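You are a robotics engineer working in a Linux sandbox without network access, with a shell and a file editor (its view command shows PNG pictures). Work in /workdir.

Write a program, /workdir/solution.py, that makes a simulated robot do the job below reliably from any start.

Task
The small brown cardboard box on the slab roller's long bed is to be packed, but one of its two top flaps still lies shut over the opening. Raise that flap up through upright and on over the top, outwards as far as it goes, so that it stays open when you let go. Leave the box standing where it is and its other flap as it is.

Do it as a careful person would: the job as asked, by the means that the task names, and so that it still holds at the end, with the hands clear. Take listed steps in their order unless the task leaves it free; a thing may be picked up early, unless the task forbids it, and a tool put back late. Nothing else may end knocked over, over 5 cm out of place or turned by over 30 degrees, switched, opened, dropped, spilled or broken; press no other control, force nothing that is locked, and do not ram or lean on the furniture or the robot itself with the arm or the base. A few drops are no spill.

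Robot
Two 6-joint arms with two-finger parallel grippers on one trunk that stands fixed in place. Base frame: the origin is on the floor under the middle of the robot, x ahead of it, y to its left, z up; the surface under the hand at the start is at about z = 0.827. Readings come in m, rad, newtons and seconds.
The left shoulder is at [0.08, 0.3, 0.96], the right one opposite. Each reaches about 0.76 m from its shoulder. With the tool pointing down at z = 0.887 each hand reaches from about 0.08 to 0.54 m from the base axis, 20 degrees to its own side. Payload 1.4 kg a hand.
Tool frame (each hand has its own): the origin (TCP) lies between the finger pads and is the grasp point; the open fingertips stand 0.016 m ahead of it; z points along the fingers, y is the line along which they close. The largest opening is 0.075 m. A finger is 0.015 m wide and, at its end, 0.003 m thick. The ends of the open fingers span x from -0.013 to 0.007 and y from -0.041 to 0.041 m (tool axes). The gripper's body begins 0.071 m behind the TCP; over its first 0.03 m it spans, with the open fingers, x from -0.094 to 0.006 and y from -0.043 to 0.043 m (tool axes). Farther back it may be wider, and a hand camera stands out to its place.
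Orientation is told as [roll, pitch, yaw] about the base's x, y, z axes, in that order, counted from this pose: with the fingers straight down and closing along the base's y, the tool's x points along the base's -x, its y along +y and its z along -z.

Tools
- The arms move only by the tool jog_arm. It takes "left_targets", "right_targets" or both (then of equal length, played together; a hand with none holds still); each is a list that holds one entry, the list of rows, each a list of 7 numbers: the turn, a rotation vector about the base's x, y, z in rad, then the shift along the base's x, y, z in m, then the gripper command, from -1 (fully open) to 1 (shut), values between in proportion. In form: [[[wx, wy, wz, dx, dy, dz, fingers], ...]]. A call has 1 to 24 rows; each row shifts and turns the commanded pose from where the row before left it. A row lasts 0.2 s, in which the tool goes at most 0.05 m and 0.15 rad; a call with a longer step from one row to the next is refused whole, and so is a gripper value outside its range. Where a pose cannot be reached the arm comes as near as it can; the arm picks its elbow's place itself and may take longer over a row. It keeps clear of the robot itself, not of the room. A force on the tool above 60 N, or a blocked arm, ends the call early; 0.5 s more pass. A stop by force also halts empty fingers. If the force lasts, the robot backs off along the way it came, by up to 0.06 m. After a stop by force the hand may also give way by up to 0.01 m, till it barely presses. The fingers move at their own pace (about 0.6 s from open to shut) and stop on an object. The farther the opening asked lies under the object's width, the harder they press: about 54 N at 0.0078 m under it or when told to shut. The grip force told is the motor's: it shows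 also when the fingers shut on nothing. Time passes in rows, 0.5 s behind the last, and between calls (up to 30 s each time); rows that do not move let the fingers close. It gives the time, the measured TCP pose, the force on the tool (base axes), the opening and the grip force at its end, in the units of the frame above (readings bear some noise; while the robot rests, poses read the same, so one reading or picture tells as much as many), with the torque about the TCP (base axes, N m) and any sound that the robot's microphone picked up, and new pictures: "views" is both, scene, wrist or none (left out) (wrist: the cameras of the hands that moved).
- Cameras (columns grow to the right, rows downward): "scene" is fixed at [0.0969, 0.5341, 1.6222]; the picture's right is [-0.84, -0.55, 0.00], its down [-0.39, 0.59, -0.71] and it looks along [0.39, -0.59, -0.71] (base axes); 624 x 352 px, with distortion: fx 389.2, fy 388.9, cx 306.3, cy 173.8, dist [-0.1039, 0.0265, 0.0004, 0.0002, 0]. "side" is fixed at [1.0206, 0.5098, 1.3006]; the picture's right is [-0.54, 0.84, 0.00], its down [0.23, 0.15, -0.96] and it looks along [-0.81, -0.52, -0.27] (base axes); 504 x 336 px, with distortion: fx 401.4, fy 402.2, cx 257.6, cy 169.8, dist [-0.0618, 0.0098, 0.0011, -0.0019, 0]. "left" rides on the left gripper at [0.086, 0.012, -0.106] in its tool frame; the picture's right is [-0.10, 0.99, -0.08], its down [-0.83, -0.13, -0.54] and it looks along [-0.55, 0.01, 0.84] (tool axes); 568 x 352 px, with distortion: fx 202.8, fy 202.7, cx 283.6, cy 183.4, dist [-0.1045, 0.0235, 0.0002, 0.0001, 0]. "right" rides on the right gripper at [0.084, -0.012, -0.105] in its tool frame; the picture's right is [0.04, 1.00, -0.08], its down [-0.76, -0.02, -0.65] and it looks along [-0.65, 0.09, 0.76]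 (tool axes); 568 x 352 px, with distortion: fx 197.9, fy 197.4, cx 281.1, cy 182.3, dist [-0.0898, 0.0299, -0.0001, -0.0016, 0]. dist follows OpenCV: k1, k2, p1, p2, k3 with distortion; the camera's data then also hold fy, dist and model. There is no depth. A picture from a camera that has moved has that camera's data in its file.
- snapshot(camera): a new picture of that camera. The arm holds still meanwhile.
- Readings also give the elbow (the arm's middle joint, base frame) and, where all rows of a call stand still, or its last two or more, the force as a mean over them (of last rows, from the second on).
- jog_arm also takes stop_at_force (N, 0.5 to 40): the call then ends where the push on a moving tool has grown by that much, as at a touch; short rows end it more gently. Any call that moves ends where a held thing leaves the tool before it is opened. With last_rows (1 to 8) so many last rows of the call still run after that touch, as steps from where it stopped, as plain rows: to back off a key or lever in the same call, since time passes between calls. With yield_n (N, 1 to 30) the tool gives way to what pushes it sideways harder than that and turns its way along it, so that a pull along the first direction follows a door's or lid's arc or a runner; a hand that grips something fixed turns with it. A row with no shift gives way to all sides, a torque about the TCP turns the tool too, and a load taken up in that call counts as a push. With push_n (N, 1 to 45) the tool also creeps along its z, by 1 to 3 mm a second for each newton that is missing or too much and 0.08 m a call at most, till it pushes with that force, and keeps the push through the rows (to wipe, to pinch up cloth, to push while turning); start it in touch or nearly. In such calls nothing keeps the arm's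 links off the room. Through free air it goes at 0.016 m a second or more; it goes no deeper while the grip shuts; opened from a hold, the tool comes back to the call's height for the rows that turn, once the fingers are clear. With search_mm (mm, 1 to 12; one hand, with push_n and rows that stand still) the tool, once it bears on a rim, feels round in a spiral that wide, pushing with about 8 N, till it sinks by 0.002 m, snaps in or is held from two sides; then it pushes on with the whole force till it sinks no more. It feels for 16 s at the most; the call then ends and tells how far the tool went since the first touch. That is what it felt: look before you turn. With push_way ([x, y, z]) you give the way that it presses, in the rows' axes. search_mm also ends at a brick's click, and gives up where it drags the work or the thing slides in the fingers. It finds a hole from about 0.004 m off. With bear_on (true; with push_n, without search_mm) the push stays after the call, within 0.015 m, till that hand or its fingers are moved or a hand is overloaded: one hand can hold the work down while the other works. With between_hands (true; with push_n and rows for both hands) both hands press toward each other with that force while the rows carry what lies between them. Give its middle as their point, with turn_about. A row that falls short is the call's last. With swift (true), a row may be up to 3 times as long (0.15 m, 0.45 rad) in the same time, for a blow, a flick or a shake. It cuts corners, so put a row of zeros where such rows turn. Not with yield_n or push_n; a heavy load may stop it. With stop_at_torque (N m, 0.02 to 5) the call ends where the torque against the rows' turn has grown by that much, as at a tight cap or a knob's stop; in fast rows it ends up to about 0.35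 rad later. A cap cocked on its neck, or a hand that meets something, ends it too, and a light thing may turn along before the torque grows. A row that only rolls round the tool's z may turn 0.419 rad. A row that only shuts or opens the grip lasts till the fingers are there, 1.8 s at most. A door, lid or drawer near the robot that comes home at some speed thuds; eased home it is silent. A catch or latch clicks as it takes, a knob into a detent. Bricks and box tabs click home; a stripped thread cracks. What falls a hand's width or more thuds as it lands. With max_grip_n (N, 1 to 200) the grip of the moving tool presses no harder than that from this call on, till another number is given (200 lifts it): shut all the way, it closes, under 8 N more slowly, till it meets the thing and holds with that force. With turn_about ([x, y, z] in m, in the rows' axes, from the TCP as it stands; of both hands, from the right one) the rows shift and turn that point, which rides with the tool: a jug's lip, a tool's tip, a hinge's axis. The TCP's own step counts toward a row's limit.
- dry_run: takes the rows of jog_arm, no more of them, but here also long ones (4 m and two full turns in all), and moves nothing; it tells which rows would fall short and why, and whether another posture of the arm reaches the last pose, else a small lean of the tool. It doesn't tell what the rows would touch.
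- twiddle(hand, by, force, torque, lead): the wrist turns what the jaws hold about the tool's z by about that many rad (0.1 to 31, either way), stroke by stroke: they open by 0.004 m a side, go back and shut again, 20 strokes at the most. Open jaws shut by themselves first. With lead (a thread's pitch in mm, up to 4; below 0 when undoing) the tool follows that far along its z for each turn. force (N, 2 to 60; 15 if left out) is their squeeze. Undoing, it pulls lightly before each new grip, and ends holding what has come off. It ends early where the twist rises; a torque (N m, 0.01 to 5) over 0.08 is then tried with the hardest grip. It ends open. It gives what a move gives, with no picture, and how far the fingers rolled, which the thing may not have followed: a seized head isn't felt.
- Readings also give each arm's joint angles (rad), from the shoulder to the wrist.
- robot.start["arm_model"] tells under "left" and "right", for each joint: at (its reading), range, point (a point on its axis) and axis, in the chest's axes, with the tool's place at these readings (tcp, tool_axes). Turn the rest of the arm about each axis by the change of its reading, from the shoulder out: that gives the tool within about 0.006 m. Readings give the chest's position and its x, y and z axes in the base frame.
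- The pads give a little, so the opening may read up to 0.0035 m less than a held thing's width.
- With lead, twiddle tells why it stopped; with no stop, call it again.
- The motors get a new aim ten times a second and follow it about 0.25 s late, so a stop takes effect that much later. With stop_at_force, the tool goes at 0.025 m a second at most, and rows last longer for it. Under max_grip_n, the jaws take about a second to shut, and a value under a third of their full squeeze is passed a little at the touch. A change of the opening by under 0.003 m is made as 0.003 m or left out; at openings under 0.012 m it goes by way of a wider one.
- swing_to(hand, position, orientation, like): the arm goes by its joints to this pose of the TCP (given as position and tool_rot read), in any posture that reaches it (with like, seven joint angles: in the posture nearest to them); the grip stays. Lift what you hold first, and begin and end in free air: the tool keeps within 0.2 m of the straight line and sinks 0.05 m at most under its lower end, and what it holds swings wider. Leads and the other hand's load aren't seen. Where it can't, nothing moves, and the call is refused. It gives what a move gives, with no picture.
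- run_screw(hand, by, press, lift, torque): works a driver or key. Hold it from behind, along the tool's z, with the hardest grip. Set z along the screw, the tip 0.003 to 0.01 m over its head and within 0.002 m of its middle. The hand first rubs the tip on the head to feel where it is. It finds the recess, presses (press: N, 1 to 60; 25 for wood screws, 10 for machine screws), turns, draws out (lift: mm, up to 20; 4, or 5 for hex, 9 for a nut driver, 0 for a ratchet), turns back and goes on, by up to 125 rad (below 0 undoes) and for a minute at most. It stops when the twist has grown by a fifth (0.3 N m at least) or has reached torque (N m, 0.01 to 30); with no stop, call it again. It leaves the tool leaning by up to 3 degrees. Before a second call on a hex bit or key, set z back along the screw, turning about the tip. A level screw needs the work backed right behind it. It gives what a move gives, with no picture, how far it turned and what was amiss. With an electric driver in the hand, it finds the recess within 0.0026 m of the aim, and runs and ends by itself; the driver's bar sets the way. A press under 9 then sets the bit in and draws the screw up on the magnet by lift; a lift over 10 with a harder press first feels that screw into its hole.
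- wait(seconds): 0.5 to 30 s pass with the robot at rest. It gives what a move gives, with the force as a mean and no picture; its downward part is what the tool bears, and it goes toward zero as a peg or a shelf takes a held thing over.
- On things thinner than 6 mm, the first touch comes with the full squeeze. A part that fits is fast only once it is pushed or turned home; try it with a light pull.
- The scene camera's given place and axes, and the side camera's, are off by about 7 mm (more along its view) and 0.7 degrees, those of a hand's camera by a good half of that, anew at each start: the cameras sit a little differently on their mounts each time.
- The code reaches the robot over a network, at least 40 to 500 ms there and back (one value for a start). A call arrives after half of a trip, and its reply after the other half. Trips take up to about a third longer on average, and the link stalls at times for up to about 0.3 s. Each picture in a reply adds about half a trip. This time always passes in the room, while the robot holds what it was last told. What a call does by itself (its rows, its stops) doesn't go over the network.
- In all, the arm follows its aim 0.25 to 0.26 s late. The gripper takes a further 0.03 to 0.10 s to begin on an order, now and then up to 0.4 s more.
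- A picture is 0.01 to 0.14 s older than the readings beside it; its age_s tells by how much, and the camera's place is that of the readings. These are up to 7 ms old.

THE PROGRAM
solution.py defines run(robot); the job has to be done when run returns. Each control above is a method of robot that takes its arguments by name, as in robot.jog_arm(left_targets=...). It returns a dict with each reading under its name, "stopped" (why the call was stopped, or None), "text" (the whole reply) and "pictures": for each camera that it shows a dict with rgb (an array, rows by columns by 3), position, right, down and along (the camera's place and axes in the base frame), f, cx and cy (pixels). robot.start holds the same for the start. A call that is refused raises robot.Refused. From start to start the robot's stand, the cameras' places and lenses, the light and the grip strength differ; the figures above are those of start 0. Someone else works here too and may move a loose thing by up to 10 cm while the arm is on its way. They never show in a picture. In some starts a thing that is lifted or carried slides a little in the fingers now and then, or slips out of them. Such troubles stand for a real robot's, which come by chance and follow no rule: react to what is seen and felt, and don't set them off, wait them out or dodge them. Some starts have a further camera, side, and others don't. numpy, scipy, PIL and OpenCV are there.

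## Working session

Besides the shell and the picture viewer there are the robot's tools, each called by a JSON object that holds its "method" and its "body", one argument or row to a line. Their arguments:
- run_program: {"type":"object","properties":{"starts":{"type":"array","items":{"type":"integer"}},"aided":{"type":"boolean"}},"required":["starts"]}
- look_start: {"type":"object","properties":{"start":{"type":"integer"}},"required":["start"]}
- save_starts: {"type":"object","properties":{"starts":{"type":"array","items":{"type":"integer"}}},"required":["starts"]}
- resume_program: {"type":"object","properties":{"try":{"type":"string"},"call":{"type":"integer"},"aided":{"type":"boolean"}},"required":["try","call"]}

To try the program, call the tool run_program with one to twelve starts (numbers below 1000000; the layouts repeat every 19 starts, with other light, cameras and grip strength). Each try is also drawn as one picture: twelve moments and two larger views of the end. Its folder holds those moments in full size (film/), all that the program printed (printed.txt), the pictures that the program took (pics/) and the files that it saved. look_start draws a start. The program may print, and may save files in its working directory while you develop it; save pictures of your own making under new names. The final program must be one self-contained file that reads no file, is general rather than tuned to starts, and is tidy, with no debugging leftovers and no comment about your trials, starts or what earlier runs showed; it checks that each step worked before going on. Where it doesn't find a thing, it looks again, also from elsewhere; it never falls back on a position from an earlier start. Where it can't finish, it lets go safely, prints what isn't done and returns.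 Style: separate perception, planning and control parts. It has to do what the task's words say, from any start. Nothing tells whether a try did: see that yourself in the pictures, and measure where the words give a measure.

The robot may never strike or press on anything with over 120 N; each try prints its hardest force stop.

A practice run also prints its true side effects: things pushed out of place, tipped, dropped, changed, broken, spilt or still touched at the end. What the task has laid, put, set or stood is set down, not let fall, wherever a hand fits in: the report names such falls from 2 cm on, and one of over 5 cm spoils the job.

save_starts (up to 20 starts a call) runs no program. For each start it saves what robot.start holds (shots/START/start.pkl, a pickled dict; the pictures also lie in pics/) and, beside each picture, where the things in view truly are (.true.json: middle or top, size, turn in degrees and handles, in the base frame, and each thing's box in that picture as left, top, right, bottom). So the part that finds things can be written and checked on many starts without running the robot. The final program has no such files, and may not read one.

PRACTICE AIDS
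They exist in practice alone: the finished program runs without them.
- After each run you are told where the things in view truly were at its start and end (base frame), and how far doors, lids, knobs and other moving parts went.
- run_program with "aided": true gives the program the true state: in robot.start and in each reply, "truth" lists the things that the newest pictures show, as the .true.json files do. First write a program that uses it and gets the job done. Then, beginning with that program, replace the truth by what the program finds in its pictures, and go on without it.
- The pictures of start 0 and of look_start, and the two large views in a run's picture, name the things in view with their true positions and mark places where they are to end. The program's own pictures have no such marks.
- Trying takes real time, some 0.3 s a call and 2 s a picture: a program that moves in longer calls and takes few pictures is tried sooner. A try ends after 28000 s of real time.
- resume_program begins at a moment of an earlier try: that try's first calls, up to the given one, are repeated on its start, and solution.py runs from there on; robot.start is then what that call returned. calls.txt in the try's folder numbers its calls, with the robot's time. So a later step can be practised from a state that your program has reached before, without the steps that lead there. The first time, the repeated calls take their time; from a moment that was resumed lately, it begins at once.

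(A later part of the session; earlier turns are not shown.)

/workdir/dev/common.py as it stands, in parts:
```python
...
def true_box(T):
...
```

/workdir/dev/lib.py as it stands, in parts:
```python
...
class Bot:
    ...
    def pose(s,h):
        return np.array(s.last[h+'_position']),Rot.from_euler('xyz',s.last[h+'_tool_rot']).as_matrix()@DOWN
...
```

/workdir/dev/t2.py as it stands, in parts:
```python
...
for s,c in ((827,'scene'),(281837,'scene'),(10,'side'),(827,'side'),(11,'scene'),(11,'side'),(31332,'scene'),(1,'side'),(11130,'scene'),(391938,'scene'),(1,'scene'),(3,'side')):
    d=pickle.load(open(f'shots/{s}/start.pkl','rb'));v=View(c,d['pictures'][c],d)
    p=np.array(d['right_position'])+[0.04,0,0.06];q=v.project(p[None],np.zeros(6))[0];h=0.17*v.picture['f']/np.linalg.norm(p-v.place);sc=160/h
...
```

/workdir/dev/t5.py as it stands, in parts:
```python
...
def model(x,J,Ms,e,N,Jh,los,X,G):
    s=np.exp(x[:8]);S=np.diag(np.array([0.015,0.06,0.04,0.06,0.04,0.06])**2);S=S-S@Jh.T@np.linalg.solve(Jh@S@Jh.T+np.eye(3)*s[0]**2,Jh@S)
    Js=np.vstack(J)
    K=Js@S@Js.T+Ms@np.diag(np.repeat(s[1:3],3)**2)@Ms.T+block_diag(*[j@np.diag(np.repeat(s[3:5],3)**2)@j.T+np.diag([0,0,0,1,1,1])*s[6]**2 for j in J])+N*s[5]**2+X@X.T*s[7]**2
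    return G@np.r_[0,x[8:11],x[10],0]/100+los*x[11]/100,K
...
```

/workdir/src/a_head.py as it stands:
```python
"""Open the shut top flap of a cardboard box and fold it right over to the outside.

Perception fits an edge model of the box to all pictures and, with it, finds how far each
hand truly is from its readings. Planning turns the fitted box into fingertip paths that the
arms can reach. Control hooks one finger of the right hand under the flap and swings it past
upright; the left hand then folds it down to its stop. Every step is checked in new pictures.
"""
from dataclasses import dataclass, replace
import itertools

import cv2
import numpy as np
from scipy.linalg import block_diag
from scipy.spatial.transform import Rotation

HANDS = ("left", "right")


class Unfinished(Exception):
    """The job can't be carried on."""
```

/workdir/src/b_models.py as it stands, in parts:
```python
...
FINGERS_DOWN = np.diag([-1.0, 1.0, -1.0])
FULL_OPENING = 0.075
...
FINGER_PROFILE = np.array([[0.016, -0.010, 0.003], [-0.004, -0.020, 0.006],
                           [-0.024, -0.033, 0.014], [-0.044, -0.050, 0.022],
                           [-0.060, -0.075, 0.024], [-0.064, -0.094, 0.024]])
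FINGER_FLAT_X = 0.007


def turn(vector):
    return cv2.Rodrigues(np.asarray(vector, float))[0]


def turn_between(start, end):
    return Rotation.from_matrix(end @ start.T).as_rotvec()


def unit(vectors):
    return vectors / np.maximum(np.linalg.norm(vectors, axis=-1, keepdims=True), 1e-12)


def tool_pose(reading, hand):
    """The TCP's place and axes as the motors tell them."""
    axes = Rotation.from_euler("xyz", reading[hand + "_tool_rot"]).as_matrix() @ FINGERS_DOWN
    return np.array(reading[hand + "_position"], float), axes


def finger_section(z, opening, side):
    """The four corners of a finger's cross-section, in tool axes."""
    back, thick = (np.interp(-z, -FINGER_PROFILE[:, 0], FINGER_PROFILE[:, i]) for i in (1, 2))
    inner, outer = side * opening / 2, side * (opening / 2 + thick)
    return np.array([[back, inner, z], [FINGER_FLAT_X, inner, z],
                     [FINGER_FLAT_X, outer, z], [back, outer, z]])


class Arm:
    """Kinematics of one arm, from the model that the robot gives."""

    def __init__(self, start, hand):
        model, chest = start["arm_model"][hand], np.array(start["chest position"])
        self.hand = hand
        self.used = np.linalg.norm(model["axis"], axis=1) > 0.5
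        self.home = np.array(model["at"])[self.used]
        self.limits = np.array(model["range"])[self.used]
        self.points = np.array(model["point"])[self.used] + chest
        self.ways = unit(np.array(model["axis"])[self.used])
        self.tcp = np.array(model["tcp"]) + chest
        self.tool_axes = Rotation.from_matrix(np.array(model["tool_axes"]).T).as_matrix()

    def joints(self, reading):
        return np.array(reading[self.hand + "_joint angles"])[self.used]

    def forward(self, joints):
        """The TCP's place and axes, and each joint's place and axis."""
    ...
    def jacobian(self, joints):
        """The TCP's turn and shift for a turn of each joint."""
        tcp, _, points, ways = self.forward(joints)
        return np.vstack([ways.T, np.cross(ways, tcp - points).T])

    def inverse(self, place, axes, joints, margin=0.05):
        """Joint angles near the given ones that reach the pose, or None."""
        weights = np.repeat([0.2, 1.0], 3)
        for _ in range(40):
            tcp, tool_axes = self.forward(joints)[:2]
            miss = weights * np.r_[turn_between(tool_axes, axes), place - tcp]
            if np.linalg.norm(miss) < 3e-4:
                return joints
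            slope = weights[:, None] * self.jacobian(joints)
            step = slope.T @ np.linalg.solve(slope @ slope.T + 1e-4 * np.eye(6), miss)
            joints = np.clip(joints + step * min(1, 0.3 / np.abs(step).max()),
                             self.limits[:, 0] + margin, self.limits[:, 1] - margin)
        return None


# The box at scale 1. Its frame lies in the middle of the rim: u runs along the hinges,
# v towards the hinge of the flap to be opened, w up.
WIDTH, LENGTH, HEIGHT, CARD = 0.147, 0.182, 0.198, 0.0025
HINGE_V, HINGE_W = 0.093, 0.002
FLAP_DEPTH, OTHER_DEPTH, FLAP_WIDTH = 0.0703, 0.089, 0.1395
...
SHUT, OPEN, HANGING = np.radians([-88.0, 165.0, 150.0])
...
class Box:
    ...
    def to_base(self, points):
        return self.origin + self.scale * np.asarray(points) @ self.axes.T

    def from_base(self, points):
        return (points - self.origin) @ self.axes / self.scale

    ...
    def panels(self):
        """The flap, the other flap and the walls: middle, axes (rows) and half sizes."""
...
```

```bash
cd /workdir && python - <<'E'
import glob,json,numpy as np
for s in range(19):
    T={}
    for f in glob.glob(f'shots/{s}/pics/*.true.json')+glob.glob(f'shots/{s}/*.true.json'):
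        d=json.load(open(f)); d=d['things'] if isinstance(d,dict) else d
        for t in d: T[t['name']]=t
    b=T['small cardboard box']['centre']
    print(s,b,[(n,t.get('centre')) for n,t in T.items() if 'cardboard' not in n and 'mat' not in n])
E
cd dev; python - <<'E'
from common import *
for f in sorted(glob.glob('../runs/006*/log.pkl'))[:4]:
    L=pickle.load(open(f,'rb'));st=L[0][1]
    for h in HANDS:
        a=Arm(st,h);E=[]
        for t,r in L:
            p,R=tool_pose(r,h);p2,R2=a.forward(a.joints(r))[:2];E.append(np.r_[(p2-p)*1e3,np.degrees(turn_between(R,R2))])
        print(h,np.abs(E).max(0).round(1))
E
```

```text
0 [0.534, -0.029, 0.936] [('hardboard shim', [0.763, -0.372, 0.829]), ('slab roller crank', [0.752, -0.439, 0.889]), ('slab roller carriage', [0.744, -0.459, 0.796])]
1 [0.535, 0.012, 0.937] [('slab roller crank', [0.79, -0.376, 0.883]), ('hardboard shim', [0.795, -0.308, 0.823]), ('slab roller carriage', [0.785, -0.398, 0.79])]
2 [0.585, -0.078, 0.928] [('hardboard shim', [0.785, -0.437, 0.825]), ('slab roller crank', [0.767, -0.503, 0.885]), ('slab roller carriage', [0.758, -0.523, 0.791])]
3 [0.499, -0.118, 0.941] [('hardboard shim', [0.688, -0.484, 0.837]), ('slab roller crank', [0.669, -0.549, 0.897]), ('slab roller carriage', [0.659, -0.568, 0.804])]
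4 [0.505, -0.133, 0.94] []
5 [0.565, -0.006, 0.929] [('slab roller crank', [0.821, -0.392, 0.886]), ('hardboard shim', [0.826, -0.324, 0.826]), ('slab roller carriage', [0.816, -0.413, 0.792])]
6 [0.522, -0.02, 0.923] [('hardboard shim', [0.775, -0.345, 0.821]), ('slab roller crank', [0.768, -0.412, 0.881]), ('slab roller carriage', [0.762, -0.433, 0.788])]
7 [0.569, -0.03, 0.935] [('hardboard shim', [0.81, -0.363, 0.831]), ('slab roller crank', [0.8, -0.431, 0.891]), ('slab roller carriage', [0.794, -0.452, 0.798])]
8 [0.53, -0.134, 0.942] []
9 [0.528, -0.096, 0.94] [('hardboard shim', [0.739, -0.45, 0.835]), ('slab roller crank', [0.724, -0.516, 0.896]), ('slab roller carriage', [0.716, -0.536, 0.802])]
10 [0.498, -0.112, 0.945] [('hardboard shim', [0.697, -0.472, 0.831]), ('slab roller crank', [0.68, -0.538, 0.891]), ('slab roller carriage', [0.671, -0.558, 0.798])]
11 [0.494, -0.149, 0.937] [('hardboard shim', [0.687, -0.513, 0.823]), ('slab roller crank', [0.669, -0.578, 0.883]), ('slab roller carriage', [0.66, -0.598, 0.79])]
12 [0.563, -0.031, 0.928] [('hardboard shim', [0.801, -0.366, 0.822]), ('slab roller crank', [0.791, -0.434, 0.883]), ('slab roller carriage', [0.785, -0.454, 0.789])]
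13 [0.561, -0.083, 0.944] [('hardboard shim', [0.771, -0.439, 0.829]), ('slab roller crank', [0.756, -0.506, 0.889]), ('slab roller carriage', [0.747, -0.526, 0.795])]
14 [0.562, -0.106, 0.927] [('hardboard shim', [0.776, -0.457, 0.82]), ('slab roller crank', [0.761, -0.524, 0.88]), ('slab roller carriage', [0.753, -0.544, 0.787])]
15 [0.569, 0.018, 0.935] [('slab roller crank', [0.825, -0.368, 0.887]), ('hardboard shim', [0.83, -0.3, 0.826]), ('slab roller carriage', [0.82, -0.389, 0.793])]
16 [0.554, -0.09, 0.934] [('hardboard shim', [0.759, -0.448, 0.819]), ('slab roller crank', [0.743, -0.514, 0.88]), ('slab roller carriage', [0.734, -0.534, 0.786])]
17 [0.541, -0.097, 0.935] [('hardboard shim', [0.756, -0.448, 0.83]), ('slab roller crank', [0.742, -0.515, 0.89]), ('slab roller carriage', [0.734, -0.535, 0.797])]
18 [0.548, 0.001, 0.943] [('hardboard shim', [0.804, -0.323, 0.837]), ('slab roller crank', [0.798, -0.391, 0.897]), ('slab roller carriage', [0.792, -0.412, 0.803])]
left [0.4 0.9 0.6 0.1 0.1 0.1]
right [0.2 0.6 0.5 0.1 0.1 0.1]
left [0.6 0.7 0.6 0.  0.1 0.1]
right [0.3 0.5 0.8 0.1 0.  0.1]
left [0.5 0.5 0.5 0.1 0.1 0.1]
right [0.6 0.4 0.4 0.  0.1 0.1]
left [0.6 1.2 0.5 0.1 0.1 0.1]
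right [0.5 0.6 0.4 0.1 0.1 0.1]
```

```bash
cd /workdir/dev; python - <<'E'
from common import *
L=pickle.load(open('../runs/004_start2/log.pkl','rb'));st=L[0][1]
for t,r in L:
    if 'clock' in r: print(t,r['right_joint angles'])
a=Arm(st,'right');p=a.points
print(a.home[2]-np.arccos(unit(p[2]-p[1])@unit(p[3]-p[2])))
E
```

```text
start [-0.002, 0.48, 0.0, 1.607, 1.059, 1.564, -0.005]
up [0.0, -0.269, 0.0, 1.524, 1.117, 1.571, -0.002]
look [0.182, 0.62, 0.0, 0.709, 0.853, 1.079, 0.806]
pre [0.216, 0.583, 0.0, 1.086, 0.506, 1.094, 0.829]
in [0.312, 0.613, 0.0, 1.197, 0.342, 1.18, 0.885]
arc-70 [0.318, 0.648, 0.0, 0.976, 0.513, 1.182, 0.888]
arc-40 [0.342, 0.733, 0.0, 0.744, 0.651, 1.204, 0.902]
arc-10 [0.382, 0.934, 0.0, 0.319, 0.86, 1.241, 0.927]
arc20 [0.386, 0.932, 0.0, 0.325, 0.857, 1.243, 0.927]
arc45 [0.417, 0.942, 0.0, 0.349, 0.817, 1.271, 0.944]
away [0.318, 0.799, 0.0, 0.468, 0.874, 1.187, 0.897]
0.23980586370518453
```

```bash
cd /workdir && python - <<'E'
s=open('src/b_models.py').read()
s=s.replace('''        self.tool_axes = Rotation.from_matrix(np.array(model["tool_axes"]).T).as_matrix()

''','''        self.tool_axes = Rotation.from_matrix(np.array(model["tool_axes"]).T).as_matrix()
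        upper_arm, forearm = unit(np.diff(self.points[1:4], axis=0))
        self.limits[2, 0] = self.home[2] - np.arccos(upper_arm @ forearm) + LEAST_ELBOW_BEND

''')
s=s.replace('''        self.hand = hand
        self.used''','''        self.hand = hand
        self.offsets = np.zeros(6)
        self.used''')
s=s.replace('''"""Kinematics of one arm, from the model that the robot gives."""''','''"""Kinematics of one arm. Each joint truly stands at its reading plus its offset."""''')
s=s.replace('FINGER_FLAT_X = 0.007\n','FINGER_FLAT_X = 0.007\nLEAST_ELBOW_BEND = 0.12\n')
a=s.index('    def inverse(');b=s.index('# The box at scale 1')
s=s[:a]+'''    def true_pose(self, joints):
        tcp, axes = self.forward(joints)[:2]
        error = self.jacobian(joints) @ self.offsets
        return tcp + error[3:], turn(error[:3]) @ axes

    def inverse(self, place, axes, joints, margin=0.02):
        """Joint readings near the given ones at which the tool truly has the pose, or None."""
        weights = np.repeat([0.2, 1.0], 3)
        for _ in range(30):
            tcp, tool_axes = self.true_pose(joints)
            miss = weights * np.r_[turn_between(tool_axes, axes), place - tcp]
            if np.linalg.norm(miss) < 3e-4:
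                return joints
            slope = weights[:, None] * self.jacobian(joints)
            step = slope.T @ np.linalg.solve(slope @ slope.T + 1e-4 * np.eye(6), miss)
            joints = np.clip(joints + step * min(1, 0.3 / np.abs(step).max()),
                             self.limits[:, 0] + margin, self.limits[:, 1] - margin)
        return None

    def postures(self, poses, margin=0.02):
        """Joint readings for each pose of a path, or None if one is out of reach."""
        path = [self.home]
        for place, axes in poses:
            path.append(self.inverse(place, axes, path[-1], margin))
            if path[-1] is None:
                return None
        return path[1:]


'''+s[b:]
open('src/b_models.py','w').write(s)
E
cat > src/d_plan.py <<'E'

# ---------------------------------------------------------------------------------------------
# Planning
# ---------------------------------------------------------------------------------------------

def hand_axes(yaw, tilt, roll):
    """Tool axes with the fingers tilted up from straight down towards a heading (degrees)."""
    pointing = Rotation.from_euler("ZY", [yaw, -tilt], degrees=True).as_matrix()
    return pointing @ FINGERS_DOWN @ turn([0, 0, np.radians(roll)])


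@functools.cache
def gripper_points(opening):
    """Points on the fingers, the gripper's body and its camera, in tool axes."""
    rings = [finger_section(z, opening, side)
             for z in np.arange(0.016, -0.065, -0.004) for side in (1, -1)]
    for (x0, x1), y, levels in (((-0.094, 0.006), 0.043, np.arange(-0.066, -0.11, -0.008)),
                                ((-0.076, -0.012), 0.03, np.arange(-0.11, -0.22, -0.015)),
                                ((0.0, 0.11), 0.025, (-0.1, -0.115, -0.13))):
        rings += [np.array([[x0, y, z], [x1, y, z], [x1, -y, z], [x0, -y, z]]) for z in levels]
    return np.vstack([np.linspace(a, b, int(np.linalg.norm(b - a) / 0.012) + 1, endpoint=False)
                      for ring in rings for a, b in zip(ring, np.roll(ring, 1, axis=0))])


def clearance(points, panels):
    """The least distance from the points to the panels."""
    return min(np.linalg.norm(np.maximum(np.abs((points - middle) @ axes.T) - half, 0), axis=1).min()
               for middle, axes, half in panels)
E
cat > dev/p1.py <<'E'
import functools
from common import *
P=gripper_points(0.075);print(len(P))
tip=np.array([0,-0.0375,0.016]);s=0.95
box=Box(np.zeros(3),np.eye(3),s);pan=box.panels();F=FLAP_DEPTH
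def c(R,u,v,w): return s*clearance((P-tip)@R.T/s+[u,HINGE_V+v,HINGE_W+w],pan)*1e3
for tilt in (45,55,65,75,85):
    for yaw in (15,30,45,60,75):
        o=[]
        for roll in (30,45,60,75,90):
            R=hand_axes(yaw,tilt,roll)
            b=max((min(c(R,u,-F+0.016,w),c(R,u,-F-0.016,w+0.01)),u,w) for u in(-0.015,0,0.015,0.03,0.045) for w in(-0.02,-0.028,-0.036,-0.044))
            o.append('%3d:%3.0f(%3.0f,%3.0f)'%(roll,b[0],b[1]*1e3,b[2]*1e3))
        print(tilt,yaw,' '.join(o))
E
sed -i 's/^import itertools/import functools\nimport itertools/' src/a_head.py
export OMP_NUM_THREADS=1 OPENBLAS_NUM_THREADS=1; python --version; time python dev/p1.py
```

```text
Python 3.13.15
982
45 15  30:  0( 45,-20)  45:  0( 45,-20)  60:  0( 45,-20)  75:  0( 45,-20)  90:  0( 45,-44)
45 30  30:  0( 45,-20)  45:  2( 45,-36)  60:  3( 45,-44)  75:  2( 45,-44)  90:  1( 45,-44)
45 45  30:  0( 45,-20)  45:  4( 45,-36)  60:  7( 45,-44)  75:  7( 45,-44)  90:  4( 45,-36)
45 60  30:  0( 45,-20)  45:  2( 45,-36)  60:  8( 30,-36)  75: 11( 30,-36)  90:  9( 15,-36)
45 75  30:  0( 45,-20)  45:  0( 45,-20)  60:  4( 30,-36)  75: 12(  0,-36)  90: 12(-15,-36)
55 15  30:  0( 45,-20)  45:  1( 45,-44)  60:  0( 45,-20)  75:  0( 45,-20)  90:  0( 45,-20)
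55 30  30:  0( 45,-20)  45:  8( 45,-36)  60:  8( 45,-44)  75:  5( 45,-44)  90:  0( 45,-28)
55 45  30:  0( 45,-20)  45:  8( 45,-36)  60: 14( 45,-36)  75: 11( 45,-36)  90:  2( 45,-28)
55 60  30:  0( 45,-20)  45:  4( 30,-36)  60: 13( 30,-36)  75: 13( 15,-36)  90:  5( 15,-28)
55 75  30:  1(-15,-36)  45:  4(  0,-36)  60: 10( 15,-36)  75: 13(-15,-36)  90:  7(-15,-28)
65 15  30:  0( 45,-20)  45:  0( 45,-20)  60:  0( 45,-20)  75:  0( 45,-36)  90:  0( 45,-20)
65 30  30:  2( 30,-36)  45:  8( 30,-36)  60:  9( 45,-28)  75:  7( 45,-28)  90:  0( 45,-20)
65 45  30:  2( 30,-28)  45:  9( 15,-36)  60: 12( 30,-28)  75:  8( 45,-20)  90:  0( 45,-20)
65 60  30:  1(-15,-28)  45:  8(  0,-36)  60: 12( 15,-28)  75: 10( 30,-20)  90:  0( 45,-20)
65 75  30:  1(-15,-28)  45:  6(-15,-36)  60:  9(  0,-28)  75:  9(  0,-20)  90:  0( 15,-20)
75 15  30:  0( 15,-28)  45:  0( 45,-20)  60:  1( 45,-28)  75:  1( 45,-20)  90:  0( 45,-20)
75 30  30:  1( 30,-20)  45:  4( 30,-20)  60:  8( 45,-20)  75:  3( 45,-20)  90:  0( 45,-20)
75 45  30:  1( 15,-20)  45:  4( 30,-20)  60:  9( 30,-20)  75:  1( 45,-20)  90:  0( 45,-20)
75 60  30:  2(  0,-28)  45:  4(  0,-28)  60:  7( 15,-20)  75:  0( 30,-20)  90:  0( 45,-20)
75 75  30:  1(-15,-20)  45:  4(-15,-20)  60:  6(-15,-20)  75:  1(  0,-20)  90:  0( 45,-20)
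85 15  30:  0( 45,-20)  45:  0( 45,-20)  60:  0( 45,-20)  75:  0( 45,-20)  90:  0( 45,-20)
85 30  30:  0( 45,-20)  45:  0( 30,-20)  60:  0( 45,-20)  75:  0( 45,-20)  90:  0( 45,-20)
85 45  30:  0( 15,-20)  45:  1( 15,-20)  60:  1( 30,-20)  75:  0( 45,-20)  90:  0( 45,-20)
85 60  30:  0(  0,-28)  45:  0( 45,-20)  60:  0( 45,-20)  75:  0( 45,-20)  90:  0( 45,-20)
85 75  30:  0( 45,-20)  45:  0( 45,-20)  60:  0( 45,-20)  75:  0( 45,-20)  90:  0( 45,-20)
real	0m1.657s
user	0m1.602s
sys	0m0.032s
```

```bash
cd /workdir && cat > dev/p2.py <<'E'
from common import *
s=0.95;F=FLAP_DEPTH
for op in (0.0,0.075):
  P=gripper_points(op);tip=np.array([0.002,-op/2,0.016])
  for th in (0,20,40,60,165):
    box=Box(np.zeros(3),np.eye(3),s,np.radians(th));pan=box.panels()
    def c(R,u,a,r): a=np.radians(a);return s*clearance((P-tip)@R.T/s+[u,HINGE_V+r*np.sin(a),HINGE_W+r*np.cos(a)],pan)*1e3
    print('open',op,'flap',th)
    for tilt in (50,65,80):
        o=[]
        for yaw in (15,0,-15,-30,-45):
            b=max((c(hand_axes(yaw,tilt,roll),-0.015,th-25,0.06),roll) for roll in (-60,-30,0,30,60))
            o.append('%3d:%3.0f/%3.0f(%3d)'%(yaw,c(hand_axes(yaw,tilt,0),-0.015,th-25,0.06),*b))
        print('  ',tilt,' '.join(o))
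E
export OMP_NUM_THREADS=1 OPENBLAS_NUM_THREADS=1; time python dev/p2.py
```

```text
open 0.0 flap 0
   50  15: 18/ 18( 30)   0: 11/ 15( 60) -15:  5/ 11( 60) -30:  2/  4( 30) -45:  0/  3( 30)
   65  15: 18/ 18( 30)   0:  5/ 14( 60) -15:  0/  8( 60) -30:  0/  0(-30) -45:  0/  0( 60)
   80  15: 18/ 18( 30)   0:  3/ 11( 60) -15:  0/  1( 60) -30:  0/  0( 60) -45:  0/  0( 60)
open 0.0 flap 20
   50  15: 20/ 20(  0)   0: 19/ 19(  0) -15: 14/ 18( 60) -30: 10/ 13( 30) -45:  8/ 11( 30)
   65  15: 19/ 19(  0)   0: 13/ 17( 60) -15:  7/ 15( 60) -30:  3/  8( 30) -45:  1/  2( 30)
   80  15: 19/ 19(  0)   0:  7/ 17( 60) -15:  0/  8( 60) -30:  0/  0( 60) -45:  0/  0( 60)
open 0.0 flap 40
   50  15: 19/ 20(-30)   0: 18/ 20(-30) -15: 18/ 19(-30) -30: 17/ 17( 30) -45: 16/ 18( 30)
   65  15: 18/ 20(-30)   0: 18/ 19(-30) -15: 15/ 17( 60) -30: 12/ 15( 30) -45: 10/ 11( 30)
   80  15: 18/ 19(-30)   0: 11/ 18( 60) -15:  6/ 12( 30) -30:  4/  6( 30) -45:  3/  3(  0)
open 0.0 flap 60
   50  15: 19/ 19(-30)   0: 18/ 19(-60) -15: 18/ 20(-60) -30: 17/ 20(-60) -45: 17/ 19(-60)
   65  15: 18/ 20(-60)   0: 17/ 20(-60) -15: 17/ 18( 30) -30: 17/ 18( 30) -45: 17/ 17( 30)
   80  15: 17/ 19(-60)   0: 17/ 18( 30) -15: 14/ 18( 30) -30: 12/ 12(  0) -45: 12/ 12(  0)
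open 0.0 flap 165
   50  15:  0/ 13(-60)   0: 11/ 17(-60) -15: 20/ 20(  0) -30: 19/ 19(  0) -45: 18/ 20(-30)
   65  15:  0/  6(-60)   0:  8/ 17(-60) -15: 19/ 19(  0) -30: 20/ 20(  0) -45: 20/ 20(  0)
   80  15:  0/  1(-60)   0:  6/ 15(-60) -15: 19/ 19(  0) -30: 20/ 20(  0) -45: 20/ 20(  0)
open 0.075 flap 0
   50  15: 21/ 21( 30)   0: 23/ 23(  0) -15: 16/ 16(  0) -30:  9/ 11(-30) -45:  4/  7(-60)
   65  15: 22/ 22(  0)   0: 23/ 23(  0) -15: 10/ 13(-30) -30:  1/  3(-60) -45:  0/  0( 60)
   80  15: 22/ 22(  0)   0: 23/ 23(  0) -15:  9/  9(  0) -30:  0/  0( 60) -45:  0/  0( 60)
open 0.075 flap 20
   50  15: 22/ 22(  0)   0: 22/ 22(  0) -15: 21/ 22(-30) -30: 16/ 19(-30) -45: 12/ 16(-60)
   65  15: 22/ 22(  0)   0: 21/ 21(  0) -15: 18/ 20(-30) -30: 10/ 12(-30) -45:  5/  9(-60)
   80  15: 21/ 21(  0)   0: 21/ 21(  0) -15: 11/ 13(-30) -30:  0/  2(-60) -45:  0/  0( 60)
open 0.075 flap 40
   50  15: 21/ 22(-30)   0: 20/ 23(-30) -15: 20/ 22(-30) -30: 19/ 21(-30) -45: 19/ 22(-60)
   65  15: 20/ 23(-30)   0: 20/ 22(-30) -15: 20/ 22(-30) -30: 17/ 19(-60) -45: 13/ 17(-60)
   80  15: 20/ 22(-30)   0: 20/ 22(-30) -15: 15/ 17(-30) -30:  7/ 11(-60) -45:  5/  8(-60)
open 0.075 flap 60
   50  15: 20/ 22(-30)   0: 20/ 22(-60) -15: 19/ 22(-60) -30: 19/ 23(-60) -45: 18/ 22(-60)
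   65  15: 19/ 22(-60)   0: 19/ 22(-60) -15: 19/ 23(-60) -30: 18/ 23(-60) -45: 18/ 22(-60)
   80  15: 19/ 23(-60)   0: 19/ 23(-60) -15: 19/ 23(-60) -30: 15/ 19(-60) -45: 13/ 16(-60)
open 0.075 flap 165
   50  15:  0/ 13(-60)   0: 11/ 17(-60) -15: 20/ 20(  0) -30: 19/ 19(  0) -45: 18/ 20(-30)
   65  15:  0/  6(-60)   0:  8/ 17(-60) -15: 19/ 19(  0) -30: 20/ 20(  0) -45: 20/ 20(  0)
   80  15:  0/  1(-60)   0:  6/ 15(-60) -15: 19/ 19(  0) -30: 20/ 20(  0) -45: 20/ 20(  0)
real	0m0.695s
user	0m0.568s
sys	0m0.042s
```

```bash
cd /workdir && cat > src/d_plan.py <<'E'

# ---------------------------------------------------------------------------------------------
# Planning
# ---------------------------------------------------------------------------------------------
# The flap is pushed by one fingertip of an open hand. A "spot" is that tip's place from the
# middle of the hinge (ahead, outwards, up) and the hand's yaw, tilt and roll in degrees.

TIP_CORNERS = finger_section(FINGER_PROFILE[0, 0], FULL_OPENING, -1)
TIP = TIP_CORNERS.mean(0)
AMPLE_CLEARANCE, LEAST_CLEARANCE = 0.016, 0.004
LEAD = np.radians(25.0)         # the tip is set down this far behind the flap
SWEEP_STEP = np.radians(13.0)
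OVERTRAVEL = np.radians(4.0)
# The tip's distance from the hinge at each flap angle. It slides outwards on the way up and
# inwards on the way down, so that its drag steadies the box instead of tipping it.
SWEEP_ANGLES = np.radians([-90.0, -55.0, 0.0, 90.0, 165.0])
SWEEP_RADII = np.array([0.050, 0.050, 0.057, 0.053, 0.053])


def hand_axes(yaw, tilt, roll):
    """Tool axes with the fingers tilted up from straight down towards a heading."""
    pointing = Rotation.from_euler("ZY", [yaw, -tilt], degrees=True).as_matrix()
    return pointing @ FINGERS_DOWN @ turn([0, 0, np.radians(roll)])


# Poses above and before the bed from which the hands' cameras overlook it.
LOOKOUTS = [{hand: (np.array(pose[:3]), hand_axes(*pose[3:])) for hand, pose in zip(HANDS, poses)}
            for poses in ([(0.33, 0.18, 1.22, -30, 47, 0), (0.32, -0.17, 1.22, 48, 53, 50)],
                          [(0.38, 0.22, 1.23, -10, 67, 47), (0.34, -0.14, 1.23, 23, 48, 19)],
                          [(0.26, 0.30, 1.28, -10, 73, 51), (0.25, -0.25, 1.21, 15, 48, 0)])]


def way_up(place, axes):
    """From the start pose: back from the bed first, then up."""
    return [(np.array([0.29, place[1], place[2] + 0.02]), axes),
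            (np.array([0.28, place[1], 1.0]), hand_axes(0, 5, 0)),
            (np.array([0.28, place[1], 1.12]), hand_axes(0, 32, 0))]


def sample_gripper():
    """Points on the open fingers, the gripper's body and its camera, in tool axes."""
    rings = [finger_section(z, FULL_OPENING, side)
             for z in np.arange(0.016, -0.065, -0.004) for side in (1, -1)]
    for x0, x1, y, levels in ((-0.094, 0.006, 0.043, np.arange(-0.066, -0.11, -0.008)),
                              (-0.076, -0.012, 0.03, np.arange(-0.11, -0.22, -0.015)),
                              (0.0, 0.11, 0.025, (-0.1, -0.115, -0.13))):
        rings += [np.array([[x0, y, z], [x1, y, z], [x1, -y, z], [x0, -y, z]]) for z in levels]
    return np.vstack([np.linspace(a, b, int(np.linalg.norm(b - a) / 0.012) + 1, endpoint=False)
                      for ring in rings for a, b in zip(ring, np.roll(ring, 1, axis=0))])


GRIPPER_POINTS = sample_gripper()


def hinge_side(box):
    """1 if the flap opens to the robot's left, -1 if to its right."""
    return 1 if box.axes[1, 1] > 0 else -1


def spot_pose(box, spot):
    """The TCP's true place and axes with the fingertip at the spot."""
    side = hinge_side(box)
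    mirror = np.array([side, 1, 1])
    axes = (box.axes * mirror) @ hand_axes(*spot[3:])
    tip = box.to_base(mirror * spot[:3] + [0, HINGE_V, HINGE_W])
    return tip - axes @ TIP, axes * [1, side, 1]


def clearance(box, spot, panels):
    """The least distance between the gripper at the spot and these panels of the box."""
    place, axes = spot_pose(box, spot)
    points = box.from_base(place + GRIPPER_POINTS @ axes.T)
    gaps = [np.maximum(np.abs((points - middle) @ axes.T) - half, 0)
            for middle, axes, half in panels]
    return box.scale * np.linalg.norm(gaps, axis=2).min()


def sweep_steps(start, end):
    return np.linspace(start, end, int((end - start) / SWEEP_STEP) + 2)[1:]


@dataclass(frozen=True)
class Stroke:
    """One hand's swing of the flap. `first` and `last` hold the tip's place along the hinge and
    the hand's yaw, tilt and roll at the angles `start` and `end`."""
    hand: str
    start: float
    end: float
    first: tuple
    last: tuple

    def pushing(self, angle):
        """The spot at which the tip's foremost corner holds the flap at this angle."""
        along, *attitude = (np.interp(angle, [self.start, self.end], pair)
                            for pair in zip(self.first, self.last))
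        radial = np.array([0, np.sin(angle), np.cos(angle)])
        onwards = np.array([0, np.cos(angle), -np.sin(angle)])
        foremost = ((TIP_CORNERS - TIP) @ hand_axes(*attitude).T @ onwards).max() + CARD / 2
        tip = np.interp(angle, SWEEP_ANGLES, SWEEP_RADII) * radial - foremost * onwards
        return np.array([along, *tip[1:], *attitude])


class Lift(Stroke):
    """Down into the opening, under the flap's edge, and up past upright."""

    def way_in(self):
        under = self.pushing(self.start - LEAD)
        slant = 1 / np.tan(np.radians(under[3]))

        def spot(beyond, height):
            back = under[1] + FLAP_DEPTH + beyond
            return np.array([under[0] - back * slant / 2, under[1] - back, height, *under[3:]])

        return [spot(0.03, max(under[2], 0.02)), spot(0.016, under[2] + 0.008), under]

    def stand_off(self):
        return np.array([-0.09, -FLAP_DEPTH - 0.09, 0.11, *self.first[1:]])

    def way_out(self, angle):
        along, _, height, *attitude = self.pushing(angle)
        return [np.array([along - 0.01, -FLAP_DEPTH - 0.02, height, *attitude])]


class Fold(Stroke):
    """Down behind the raised flap, and over the top to its stop."""

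    def way_in(self):
        return self.way_out(self.start)[::-1]

    def stand_off(self):
        return np.array([-0.14, 0.04, 0.10, *self.first[1:]])

    def way_out(self, angle):
        behind = self.pushing(angle - LEAD)
        height = max(FLAP_DEPTH * np.cos(angle), 0) + 0.03
        return [behind, np.array([behind[0] - 0.03, behind[1], height, *behind[3:]])]


def lifts(box):
    hand = "right" if hinge_side(box) > 0 else "left"
    for along, yaw, tilt, roll in itertools.product((0.015, 0.0, 0.03, -0.015), (52, 45, 60, 35, 70),
                                                    (58, 65, 72), (64, 56, 72)):
        for last in ((0, yaw, tilt, roll), (0, 45, 75, 60), (-0.01, 40, 88, 60)):
            yield Lift(hand, box.flap, np.radians(35), (along, yaw, tilt, roll), last)


def folds(box):
    hand = "left" if hinge_side(box) > 0 else "right"
    for tilt, along, yaw in itertools.product((55, 65, 75, 85), (0.0, -0.02), (-35, -20, -10, 0)):
        yield Fold(hand, box.flap, OPEN + OVERTRAVEL, (along, yaw, tilt, 0), (along, -35, tilt, 0))


def choose(strokes, box, arms):
    """The stroke with the most room on its way in, of those that the arm can follow."""
    @functools.cache
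    def room(*spot):
        return min(clearance(box, np.array(spot), box.panels()), AMPLE_CLEARANCE)

    rated = [(min(room(*spot) for spot in stroke.way_in()), stroke) for stroke in strokes]
    for gap, stroke in sorted(rated, key=lambda pair: -round(pair[0], 3)):
        spots = [*stroke.way_in(), *map(stroke.pushing, sweep_steps(stroke.start, stroke.end)),
                 *stroke.way_out(stroke.end), stroke.stand_off()]
        poses = (spot_pose(box, spot) for spot in spots)
        if gap >= LEAST_CLEARANCE and arms[stroke.hand].postures(poses, margin=0.2):
            return stroke
    raise Unfinished("the flap is out of reach")

E
cat > dev/p3.py <<'E'
from common import *
for s in range(19):
    st=pickle.load(open(f'shots/{s}/start.pkl','rb'))
    T=[]
    for f in glob.glob(f'shots/{s}/pics/*.true.json'):
        d=json.load(open(f));T+=d['things'] if isinstance(d,dict) else d
    box=true_box(T);arms={h:Arm(st,h) for h in HANDS}
    box=replace(box,origin=box.origin+[float(x) for x in sys.argv[1:4]])
    ok=all(arms[h].postures(way_up(*tool_pose(st,h))+[l[h] for l in LOOKOUTS]) for h in HANDS)
    o=[]
    for gen,a in((lifts,-88),(folds,25)):
        b=replace(box,flap=np.radians(a));t=time.time()
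        try:
            k=choose(gen(b),b,arms);o.append((k.first,k.last[2],[round(clearance(b,p,b.panels())*1e3) for p in k.way_in()],round(min(clearance(b,k.pushing(x),b.panels()[1:]) for x in sweep_steps(k.start,k.end))*1e3),round(time.time()-t,1)))
        except Unfinished as e:o.append(('FAIL',round(time.time()-t)))
    print(s,box.origin.round(2),ok,*o)
E
export OMP_NUM_THREADS=1 OPENBLAS_NUM_THREADS=1; time python dev/p3.py 0 0 0
```

```text
0 [ 0.54 -0.03  1.03] True ((0.015, 52, 65, 72), 65, [29, 13, 8], 40, 0.2) ((0.0, -20, 55, 0), 55, [37, 21], 12, 0.0)
1 [0.54 0.01 1.04] True ((0.0, 70, 72, 72), 75, [27, 10, 10], 44, 0.2) ((0.0, -35, 55, 0), 55, [37, 16], 13, 0.0)
2 [ 0.59 -0.08  1.02] True ((0.03, 45, 72, 64), 72, [26, 8, 8], 38, 0.2) ((-0.02, -10, 55, 0), 55, [36, 20], 11, 0.1)
3 [ 0.5  -0.12  1.04] True ((0.03, 45, 72, 64), 72, [26, 9, 8], 38, 0.2) ((0.0, -20, 55, 0), 55, [36, 20], 11, 0.0)
4 [ 0.51 -0.13  1.04] True ((0.0, 70, 72, 72), 72, [27, 10, 10], 44, 0.2) ((0.0, -20, 55, 0), 55, [40, 22], 13, 0.0)
5 [ 0.57 -0.01  1.02] True ((0.03, 45, 72, 64), 72, [26, 8, 8], 38, 0.2) ((0.0, -20, 55, 0), 55, [36, 20], 11, 0.0)
6 [ 0.53 -0.02  1.02] True ((0.015, 52, 65, 72), 65, [27, 11, 7], 35, 0.2) ((0.0, -20, 55, 0), 55, [35, 19], 11, 0.0)
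7 [ 0.57 -0.03  1.03] True ((0.03, 45, 72, 64), 72, [26, 9, 8], 38, 0.2) ((0.0, -20, 55, 0), 55, [36, 20], 11, 0.0)
8 [ 0.53 -0.13  1.05] True ((0.0, 70, 72, 72), 72, [27, 11, 10], 44, 0.2) ((0.0, -20, 65, 0), 65, [40, 17], 13, 0.1)
9 [ 0.53 -0.1   1.04] True ((0.03, 45, 72, 64), 72, [27, 9, 8], 38, 0.2) ((0.0, -20, 55, 0), 55, [36, 20], 11, 0.0)
10 [ 0.5  -0.11  1.05] True ((0.0, 70, 72, 72), 72, [27, 10, 10], 44, 0.2) ((0.0, -20, 55, 0), 55, [40, 22], 13, 0.1)
11 [ 0.5  -0.15  1.04] True ((0.0, 70, 72, 72), 72, [27, 10, 10], 44, 0.2) ((-0.02, -35, 55, 0), 55, [37, 16], 13, 0.1)
12 [ 0.57 -0.03  1.03] True ((0.015, 52, 72, 64), 72, [27, 8, 8], 36, 0.2) ((0.0, -20, 55, 0), 55, [37, 20], 12, 0.0)
13 [ 0.57 -0.08  1.05] True ((0.0, 70, 72, 72), 75, [28, 11, 10], 44, 0.2) ((0.0, -20, 65, 0), 65, [41, 17], 13, 0.1)
14 [ 0.57 -0.11  1.03] True ((0.015, 52, 65, 72), 65, [29, 13, 8], 40, 0.2) ((-0.02, -20, 55, 0), 55, [37, 21], 12, 0.1)
15 [0.57 0.02 1.03] True ((0.03, 45, 72, 64), 72, [29, 10, 9], 39, 0.2) ((0.0, -20, 55, 0), 55, [38, 21], 12, 0.0)
16 [ 0.56 -0.09  1.04] True ((0.0, 70, 72, 72), 72, [27, 10, 10], 44, 0.2) ((-0.02, -20, 55, 0), 55, [41, 22], 13, 0.1)
17 [ 0.55 -0.1   1.03] True ((0.015, 52, 72, 64), 72, [26, 8, 8], 35, 0.2) ((0.0, -20, 55, 0), 55, [36, 20], 12, 0.0)
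18 [0.55 0.   1.04] True ((0.015, 52, 72, 64), 72, [28, 9, 8], 36, 0.2) ((0.0, -20, 55, 0), 55, [37, 20], 12, 0.0)
real	0m6.003s
user	0m5.891s
sys	0m0.066s
```

```bash
cd /workdir && python - <<'E'
s=open('src/d_plan.py').read()
s=s.replace('''LEAD = np.radians(25.0)         # the tip is set down this far behind the flap
''','')
s=s.replace('''    the hand's yaw, tilt and roll at the angles `start` and `end`."""''','''    the hand's yaw, tilt and roll at the angles `start` and `end`. The tip comes in and leaves
    `lead` behind the flap."""''')
s=s.replace('''    last: tuple

    def pushing(self, angle):''','''    last: tuple
    lead: float

    def pushing(self, angle, gap=0.0):''')
s=s.replace("* radial - foremost * onwards","* radial - (foremost + gap) * onwards")
s=s.replace("self.pushing(self.start - LEAD)","self.pushing(self.start, self.lead)")
s=s.replace("self.pushing(angle - LEAD)","self.pushing(angle, self.lead)")
s=s.replace("[0.050, 0.050, 0.057","[0.053, 0.051, 0.057")
a=s.index('def lifts');b=s.index('def choose')
s=s[:a]+'''def lifts(box):
    hand = "right" if hinge_side(box) > 0 else "left"
    for lead, along, yaw, tilt, roll in itertools.product(
            (0.028, 0.022, 0.016), (0.015, 0.03, 0.0), (52, 45, 60, 35), (58, 65, 72), (64, 56, 72)):
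        for last in ((0, yaw, tilt, roll), (0, 45, 75, 60), (-0.01, 40, 88, 60)):
            yield Lift(hand, box.flap, np.radians(35), (along, yaw, tilt, roll), last, lead)


def folds(box):
    hand = "left" if hinge_side(box) > 0 else "right"
    for tilt, along, yaw in itertools.product((55, 65, 75, 85), (0.0, -0.02), (-35, -20, -10, 0)):
        yield Fold(hand, box.flap, OPEN + OVERTRAVEL,
                   (along, yaw, tilt, 0), (along, -35, tilt, 0), lead=0.02)


'''+s[b:]
open('src/d_plan.py','w').write(s)
E
sed -i 's/k.first,k.last\[2\]/k.first,k.lead,k.last[2]/' dev/p3.py
export OMP_NUM_THREADS=1 OPENBLAS_NUM_THREADS=1; time python dev/p3.py 0 0 0; python dev/p3.py 0.1 0 0 | head -8;  python dev/p3.py 0 0.1 0 | head -6; python dev/p3.py 0 -0.1 0 | head -6
```

```text
0 [ 0.54 -0.03  1.03] True ((0.015, 60, 58, 72), 0.028, 75, [30, 17, 15], 44, 0.4) ((0.0, -20, 55, 0), 0.02, 55, [35, 20], 12, 0.0)
1 [0.54 0.01 1.04] True ((0.015, 60, 58, 72), 0.028, 88, [33, 20, 16], 36, 0.5) ((0.0, -35, 55, 0), 0.02, 55, [38, 16], 13, 0.0)
2 [ 0.59 -0.08  1.02] True ((0.015, 60, 58, 72), 0.028, 75, [29, 16, 14], 42, 0.4) ((-0.02, -10, 55, 0), 0.02, 55, [33, 19], 11, 0.1)
3 [ 0.5  -0.12  1.04] True ((0.015, 60, 58, 72), 0.028, 58, [29, 16, 14], 43, 0.4) ((0.0, -20, 55, 0), 0.02, 55, [33, 19], 11, 0.0)
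4 [ 0.51 -0.13  1.04] True ((0.015, 60, 58, 72), 0.028, 58, [33, 20, 16], 47, 0.4) ((0.0, -35, 55, 0), 0.02, 55, [37, 16], 13, 0.0)
5 [ 0.57 -0.01  1.02] True ((0.0, 60, 58, 72), 0.028, 88, [29, 16, 14], 29, 0.5) ((0.0, -20, 55, 0), 0.02, 55, [33, 19], 11, 0.0)
6 [ 0.53 -0.02  1.02] True ((0.015, 60, 58, 72), 0.028, 75, [29, 15, 14], 41, 0.4) ((0.0, -20, 55, 0), 0.02, 55, [32, 18], 11, 0.0)
7 [ 0.57 -0.03  1.03] True ((0.0, 60, 58, 72), 0.028, 75, [29, 16, 14], 39, 0.5) ((0.0, -20, 55, 0), 0.02, 55, [33, 19], 11, 0.0)
8 [ 0.53 -0.13  1.05] True ((0.015, 60, 58, 72), 0.028, 75, [33, 20, 16], 48, 0.4) ((0.0, -20, 65, 0), 0.02, 65, [38, 17], 13, 0.1)
9 [ 0.53 -0.1   1.04] True ((0.015, 60, 58, 72), 0.028, 75, [29, 16, 14], 43, 0.4) ((0.0, -20, 55, 0), 0.02, 55, [33, 19], 11, 0.0)
10 [ 0.5  -0.11  1.05] True ((0.015, 60, 58, 72), 0.028, 58, [33, 20, 16], 48, 0.4) ((0.0, -35, 55, 0), 0.02, 55, [37, 16], 13, 0.0)
11 [ 0.5  -0.15  1.04] True ((0.015, 60, 58, 72), 0.028, 58, [33, 20, 16], 48, 0.4) ((0.0, -20, 55, 0), 0.02, 55, [38, 21], 13, 0.1)
12 [ 0.57 -0.03  1.03] True ((0.015, 52, 65, 56), 0.028, 75, [29, 16, 14], 41, 0.4) ((0.0, -20, 55, 0), 0.02, 55, [34, 19], 12, 0.0)
13 [ 0.57 -0.08  1.05] True ((0.015, 60, 58, 72), 0.028, 75, [33, 21, 16], 48, 0.4) ((0.0, -20, 65, 0), 0.02, 65, [38, 18], 13, 0.1)
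14 [ 0.57 -0.11  1.03] True ((0.015, 60, 58, 72), 0.028, 75, [30, 17, 15], 44, 0.4) ((-0.02, -20, 55, 0), 0.02, 55, [35, 20], 12, 0.1)
15 [0.57 0.02 1.03] True ((0.015, 52, 65, 64), 0.028, 75, [30, 14, 16], 41, 0.5) ((0.0, -20, 55, 0), 0.02, 55, [35, 20], 12, 0.0)
16 [ 0.56 -0.09  1.04] True ((0.015, 60, 58, 72), 0.028, 75, [33, 20, 16], 48, 0.4) ((-0.02, -20, 55, 0), 0.02, 55, [38, 21], 13, 0.1)
17 [ 0.55 -0.1   1.03] True ((0.015, 60, 58, 72), 0.028, 75, [30, 16, 14], 43, 0.4) ((0.0, -20, 55, 0), 0.02, 55, [34, 19], 12, 0.0)
18 [0.55 0.   1.04] True ((0.015, 52, 65, 56), 0.028, 75, [29, 17, 14], 42, 0.4) ((0.0, -20, 55, 0), 0.02, 55, [34, 20], 12, 0.0)
0 [ 0.64 -0.03  1.03] True ((0.0, 60, 72, 56), 0.022, 88, [25, 11, 10], 31, 2.3) ((0.0, -20, 65, 0), 0.02, 65, [34, 16], 12, 0.1)
1 [0.64 0.01 1.04] True ((0.0, 52, 72, 56), 0.016, 88, [28, 10, 7], 28, 5.1) ((0.0, -20, 65, 0), 0.02, 65, [37, 17], 13, 0.1)
2 [ 0.69 -0.08  1.02] True ((0.015, 45, 72, 56), 0.016, 88, [24, 10, 7], 26, 4.2) ((-0.02, -10, 75, 0), 0.02, 75, [33, 17], 12, 0.2)
3 [ 0.6  -0.12  1.04] True ((0.0, 60, 58, 72), 0.028, 75, [29, 16, 14], 39, 0.5) ((-0.02, -10, 65, 0), 0.02, 65, [33, 19], 11, 0.1)
4 [ 0.61 -0.13  1.04] True ((0.0, 60, 65, 64), 0.028, 75, [32, 17, 17], 40, 0.5) ((-0.02, -20, 65, 0), 0.02, 65, [37, 17], 13, 0.2)
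5 [ 0.67 -0.01  1.02] True ('FAIL', 7) ((0.0, -10, 65, 0), 0.02, 65, [33, 19], 11, 0.1)
6 [ 0.63 -0.02  1.02] True ((0.015, 52, 65, 56), 0.028, 88, [28, 13, 13], 28, 0.5) ((-0.02, -20, 55, 0), 0.02, 55, [32, 18], 11, 0.1)
7 [ 0.67 -0.03  1.03] True ('FAIL', 7) ((-0.02, -10, 65, 0), 0.02, 65, [33, 19], 11, 0.1)
0 [0.54 0.07 1.03] True ((0.0, 60, 58, 72), 0.028, 88, [30, 17, 15], 31, 0.4) ((0.0, -20, 55, 0), 0.02, 55, [35, 20], 12, 0.0)
1 [0.54 0.11 1.04] True ((0.015, 45, 65, 64), 0.028, 88, [31, 13, 16], 36, 0.9) ((0.0, -35, 55, 0), 0.02, 55, [38, 16], 13, 0.0)
2 [0.59 0.02 1.02] True ((0.015, 52, 65, 56), 0.028, 88, [28, 15, 13], 29, 0.5) ((0.0, -20, 55, 0), 0.02, 55, [33, 19], 11, 0.0)
3 [ 0.5  -0.02  1.04] True ((0.015, 60, 58, 72), 0.028, 75, [29, 16, 14], 43, 0.4) ((0.0, -20, 55, 0), 0.02, 55, [33, 19], 11, 0.0)
4 [ 0.51 -0.03  1.04] True ((0.015, 60, 58, 72), 0.028, 75, [33, 20, 16], 47, 0.4) ((0.0, -35, 55, 0), 0.02, 55, [37, 16], 13, 0.0)
5 [0.57 0.09 1.02] True ((0.015, 45, 65, 64), 0.028, 88, [27, 10, 13], 29, 1.5) ((0.0, -20, 55, 0), 0.02, 55, [33, 19], 11, 0.0)
0 [ 0.54 -0.13  1.03] True ((0.015, 60, 58, 72), 0.028, 75, [30, 17, 15], 44, 0.4) ((-0.02, -20, 55, 0), 0.02, 55, [35, 20], 12, 0.1)
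1 [ 0.54 -0.09  1.04] True ((0.0, 60, 65, 64), 0.028, 65, [33, 17, 16], 43, 0.5) ((0.0, -35, 55, 0), 0.02, 55, [38, 16], 13, 0.0)
2 [ 0.59 -0.18  1.02] True ((0.015, 60, 58, 72), 0.028, 75, [29, 16, 14], 42, 0.4) ((-0.02, -10, 65, 0), 0.02, 65, [33, 19], 11, 0.1)
3 [ 0.5  -0.22  1.04] True ((0.015, 52, 65, 56), 0.028, 65, [28, 15, 13], 41, 0.6) ((0.0, -10, 65, 0), 0.02, 65, [33, 19], 11, 0.1)
4 [ 0.51 -0.23  1.04] True ((0.015, 45, 65, 64), 0.028, 65, [31, 13, 16], 40, 1.2) ((-0.02, -20, 65, 0), 0.02, 65, [37, 17], 13, 0.2)
5 [ 0.57 -0.11  1.02] True ((0.015, 52, 65, 56), 0.028, 65, [28, 15, 13], 41, 0.6) ((0.0, -20, 55, 0), 0.02, 55, [33, 19], 11, 0.0)
real	0m9.947s
user	0m9.775s
sys	0m0.044s
```

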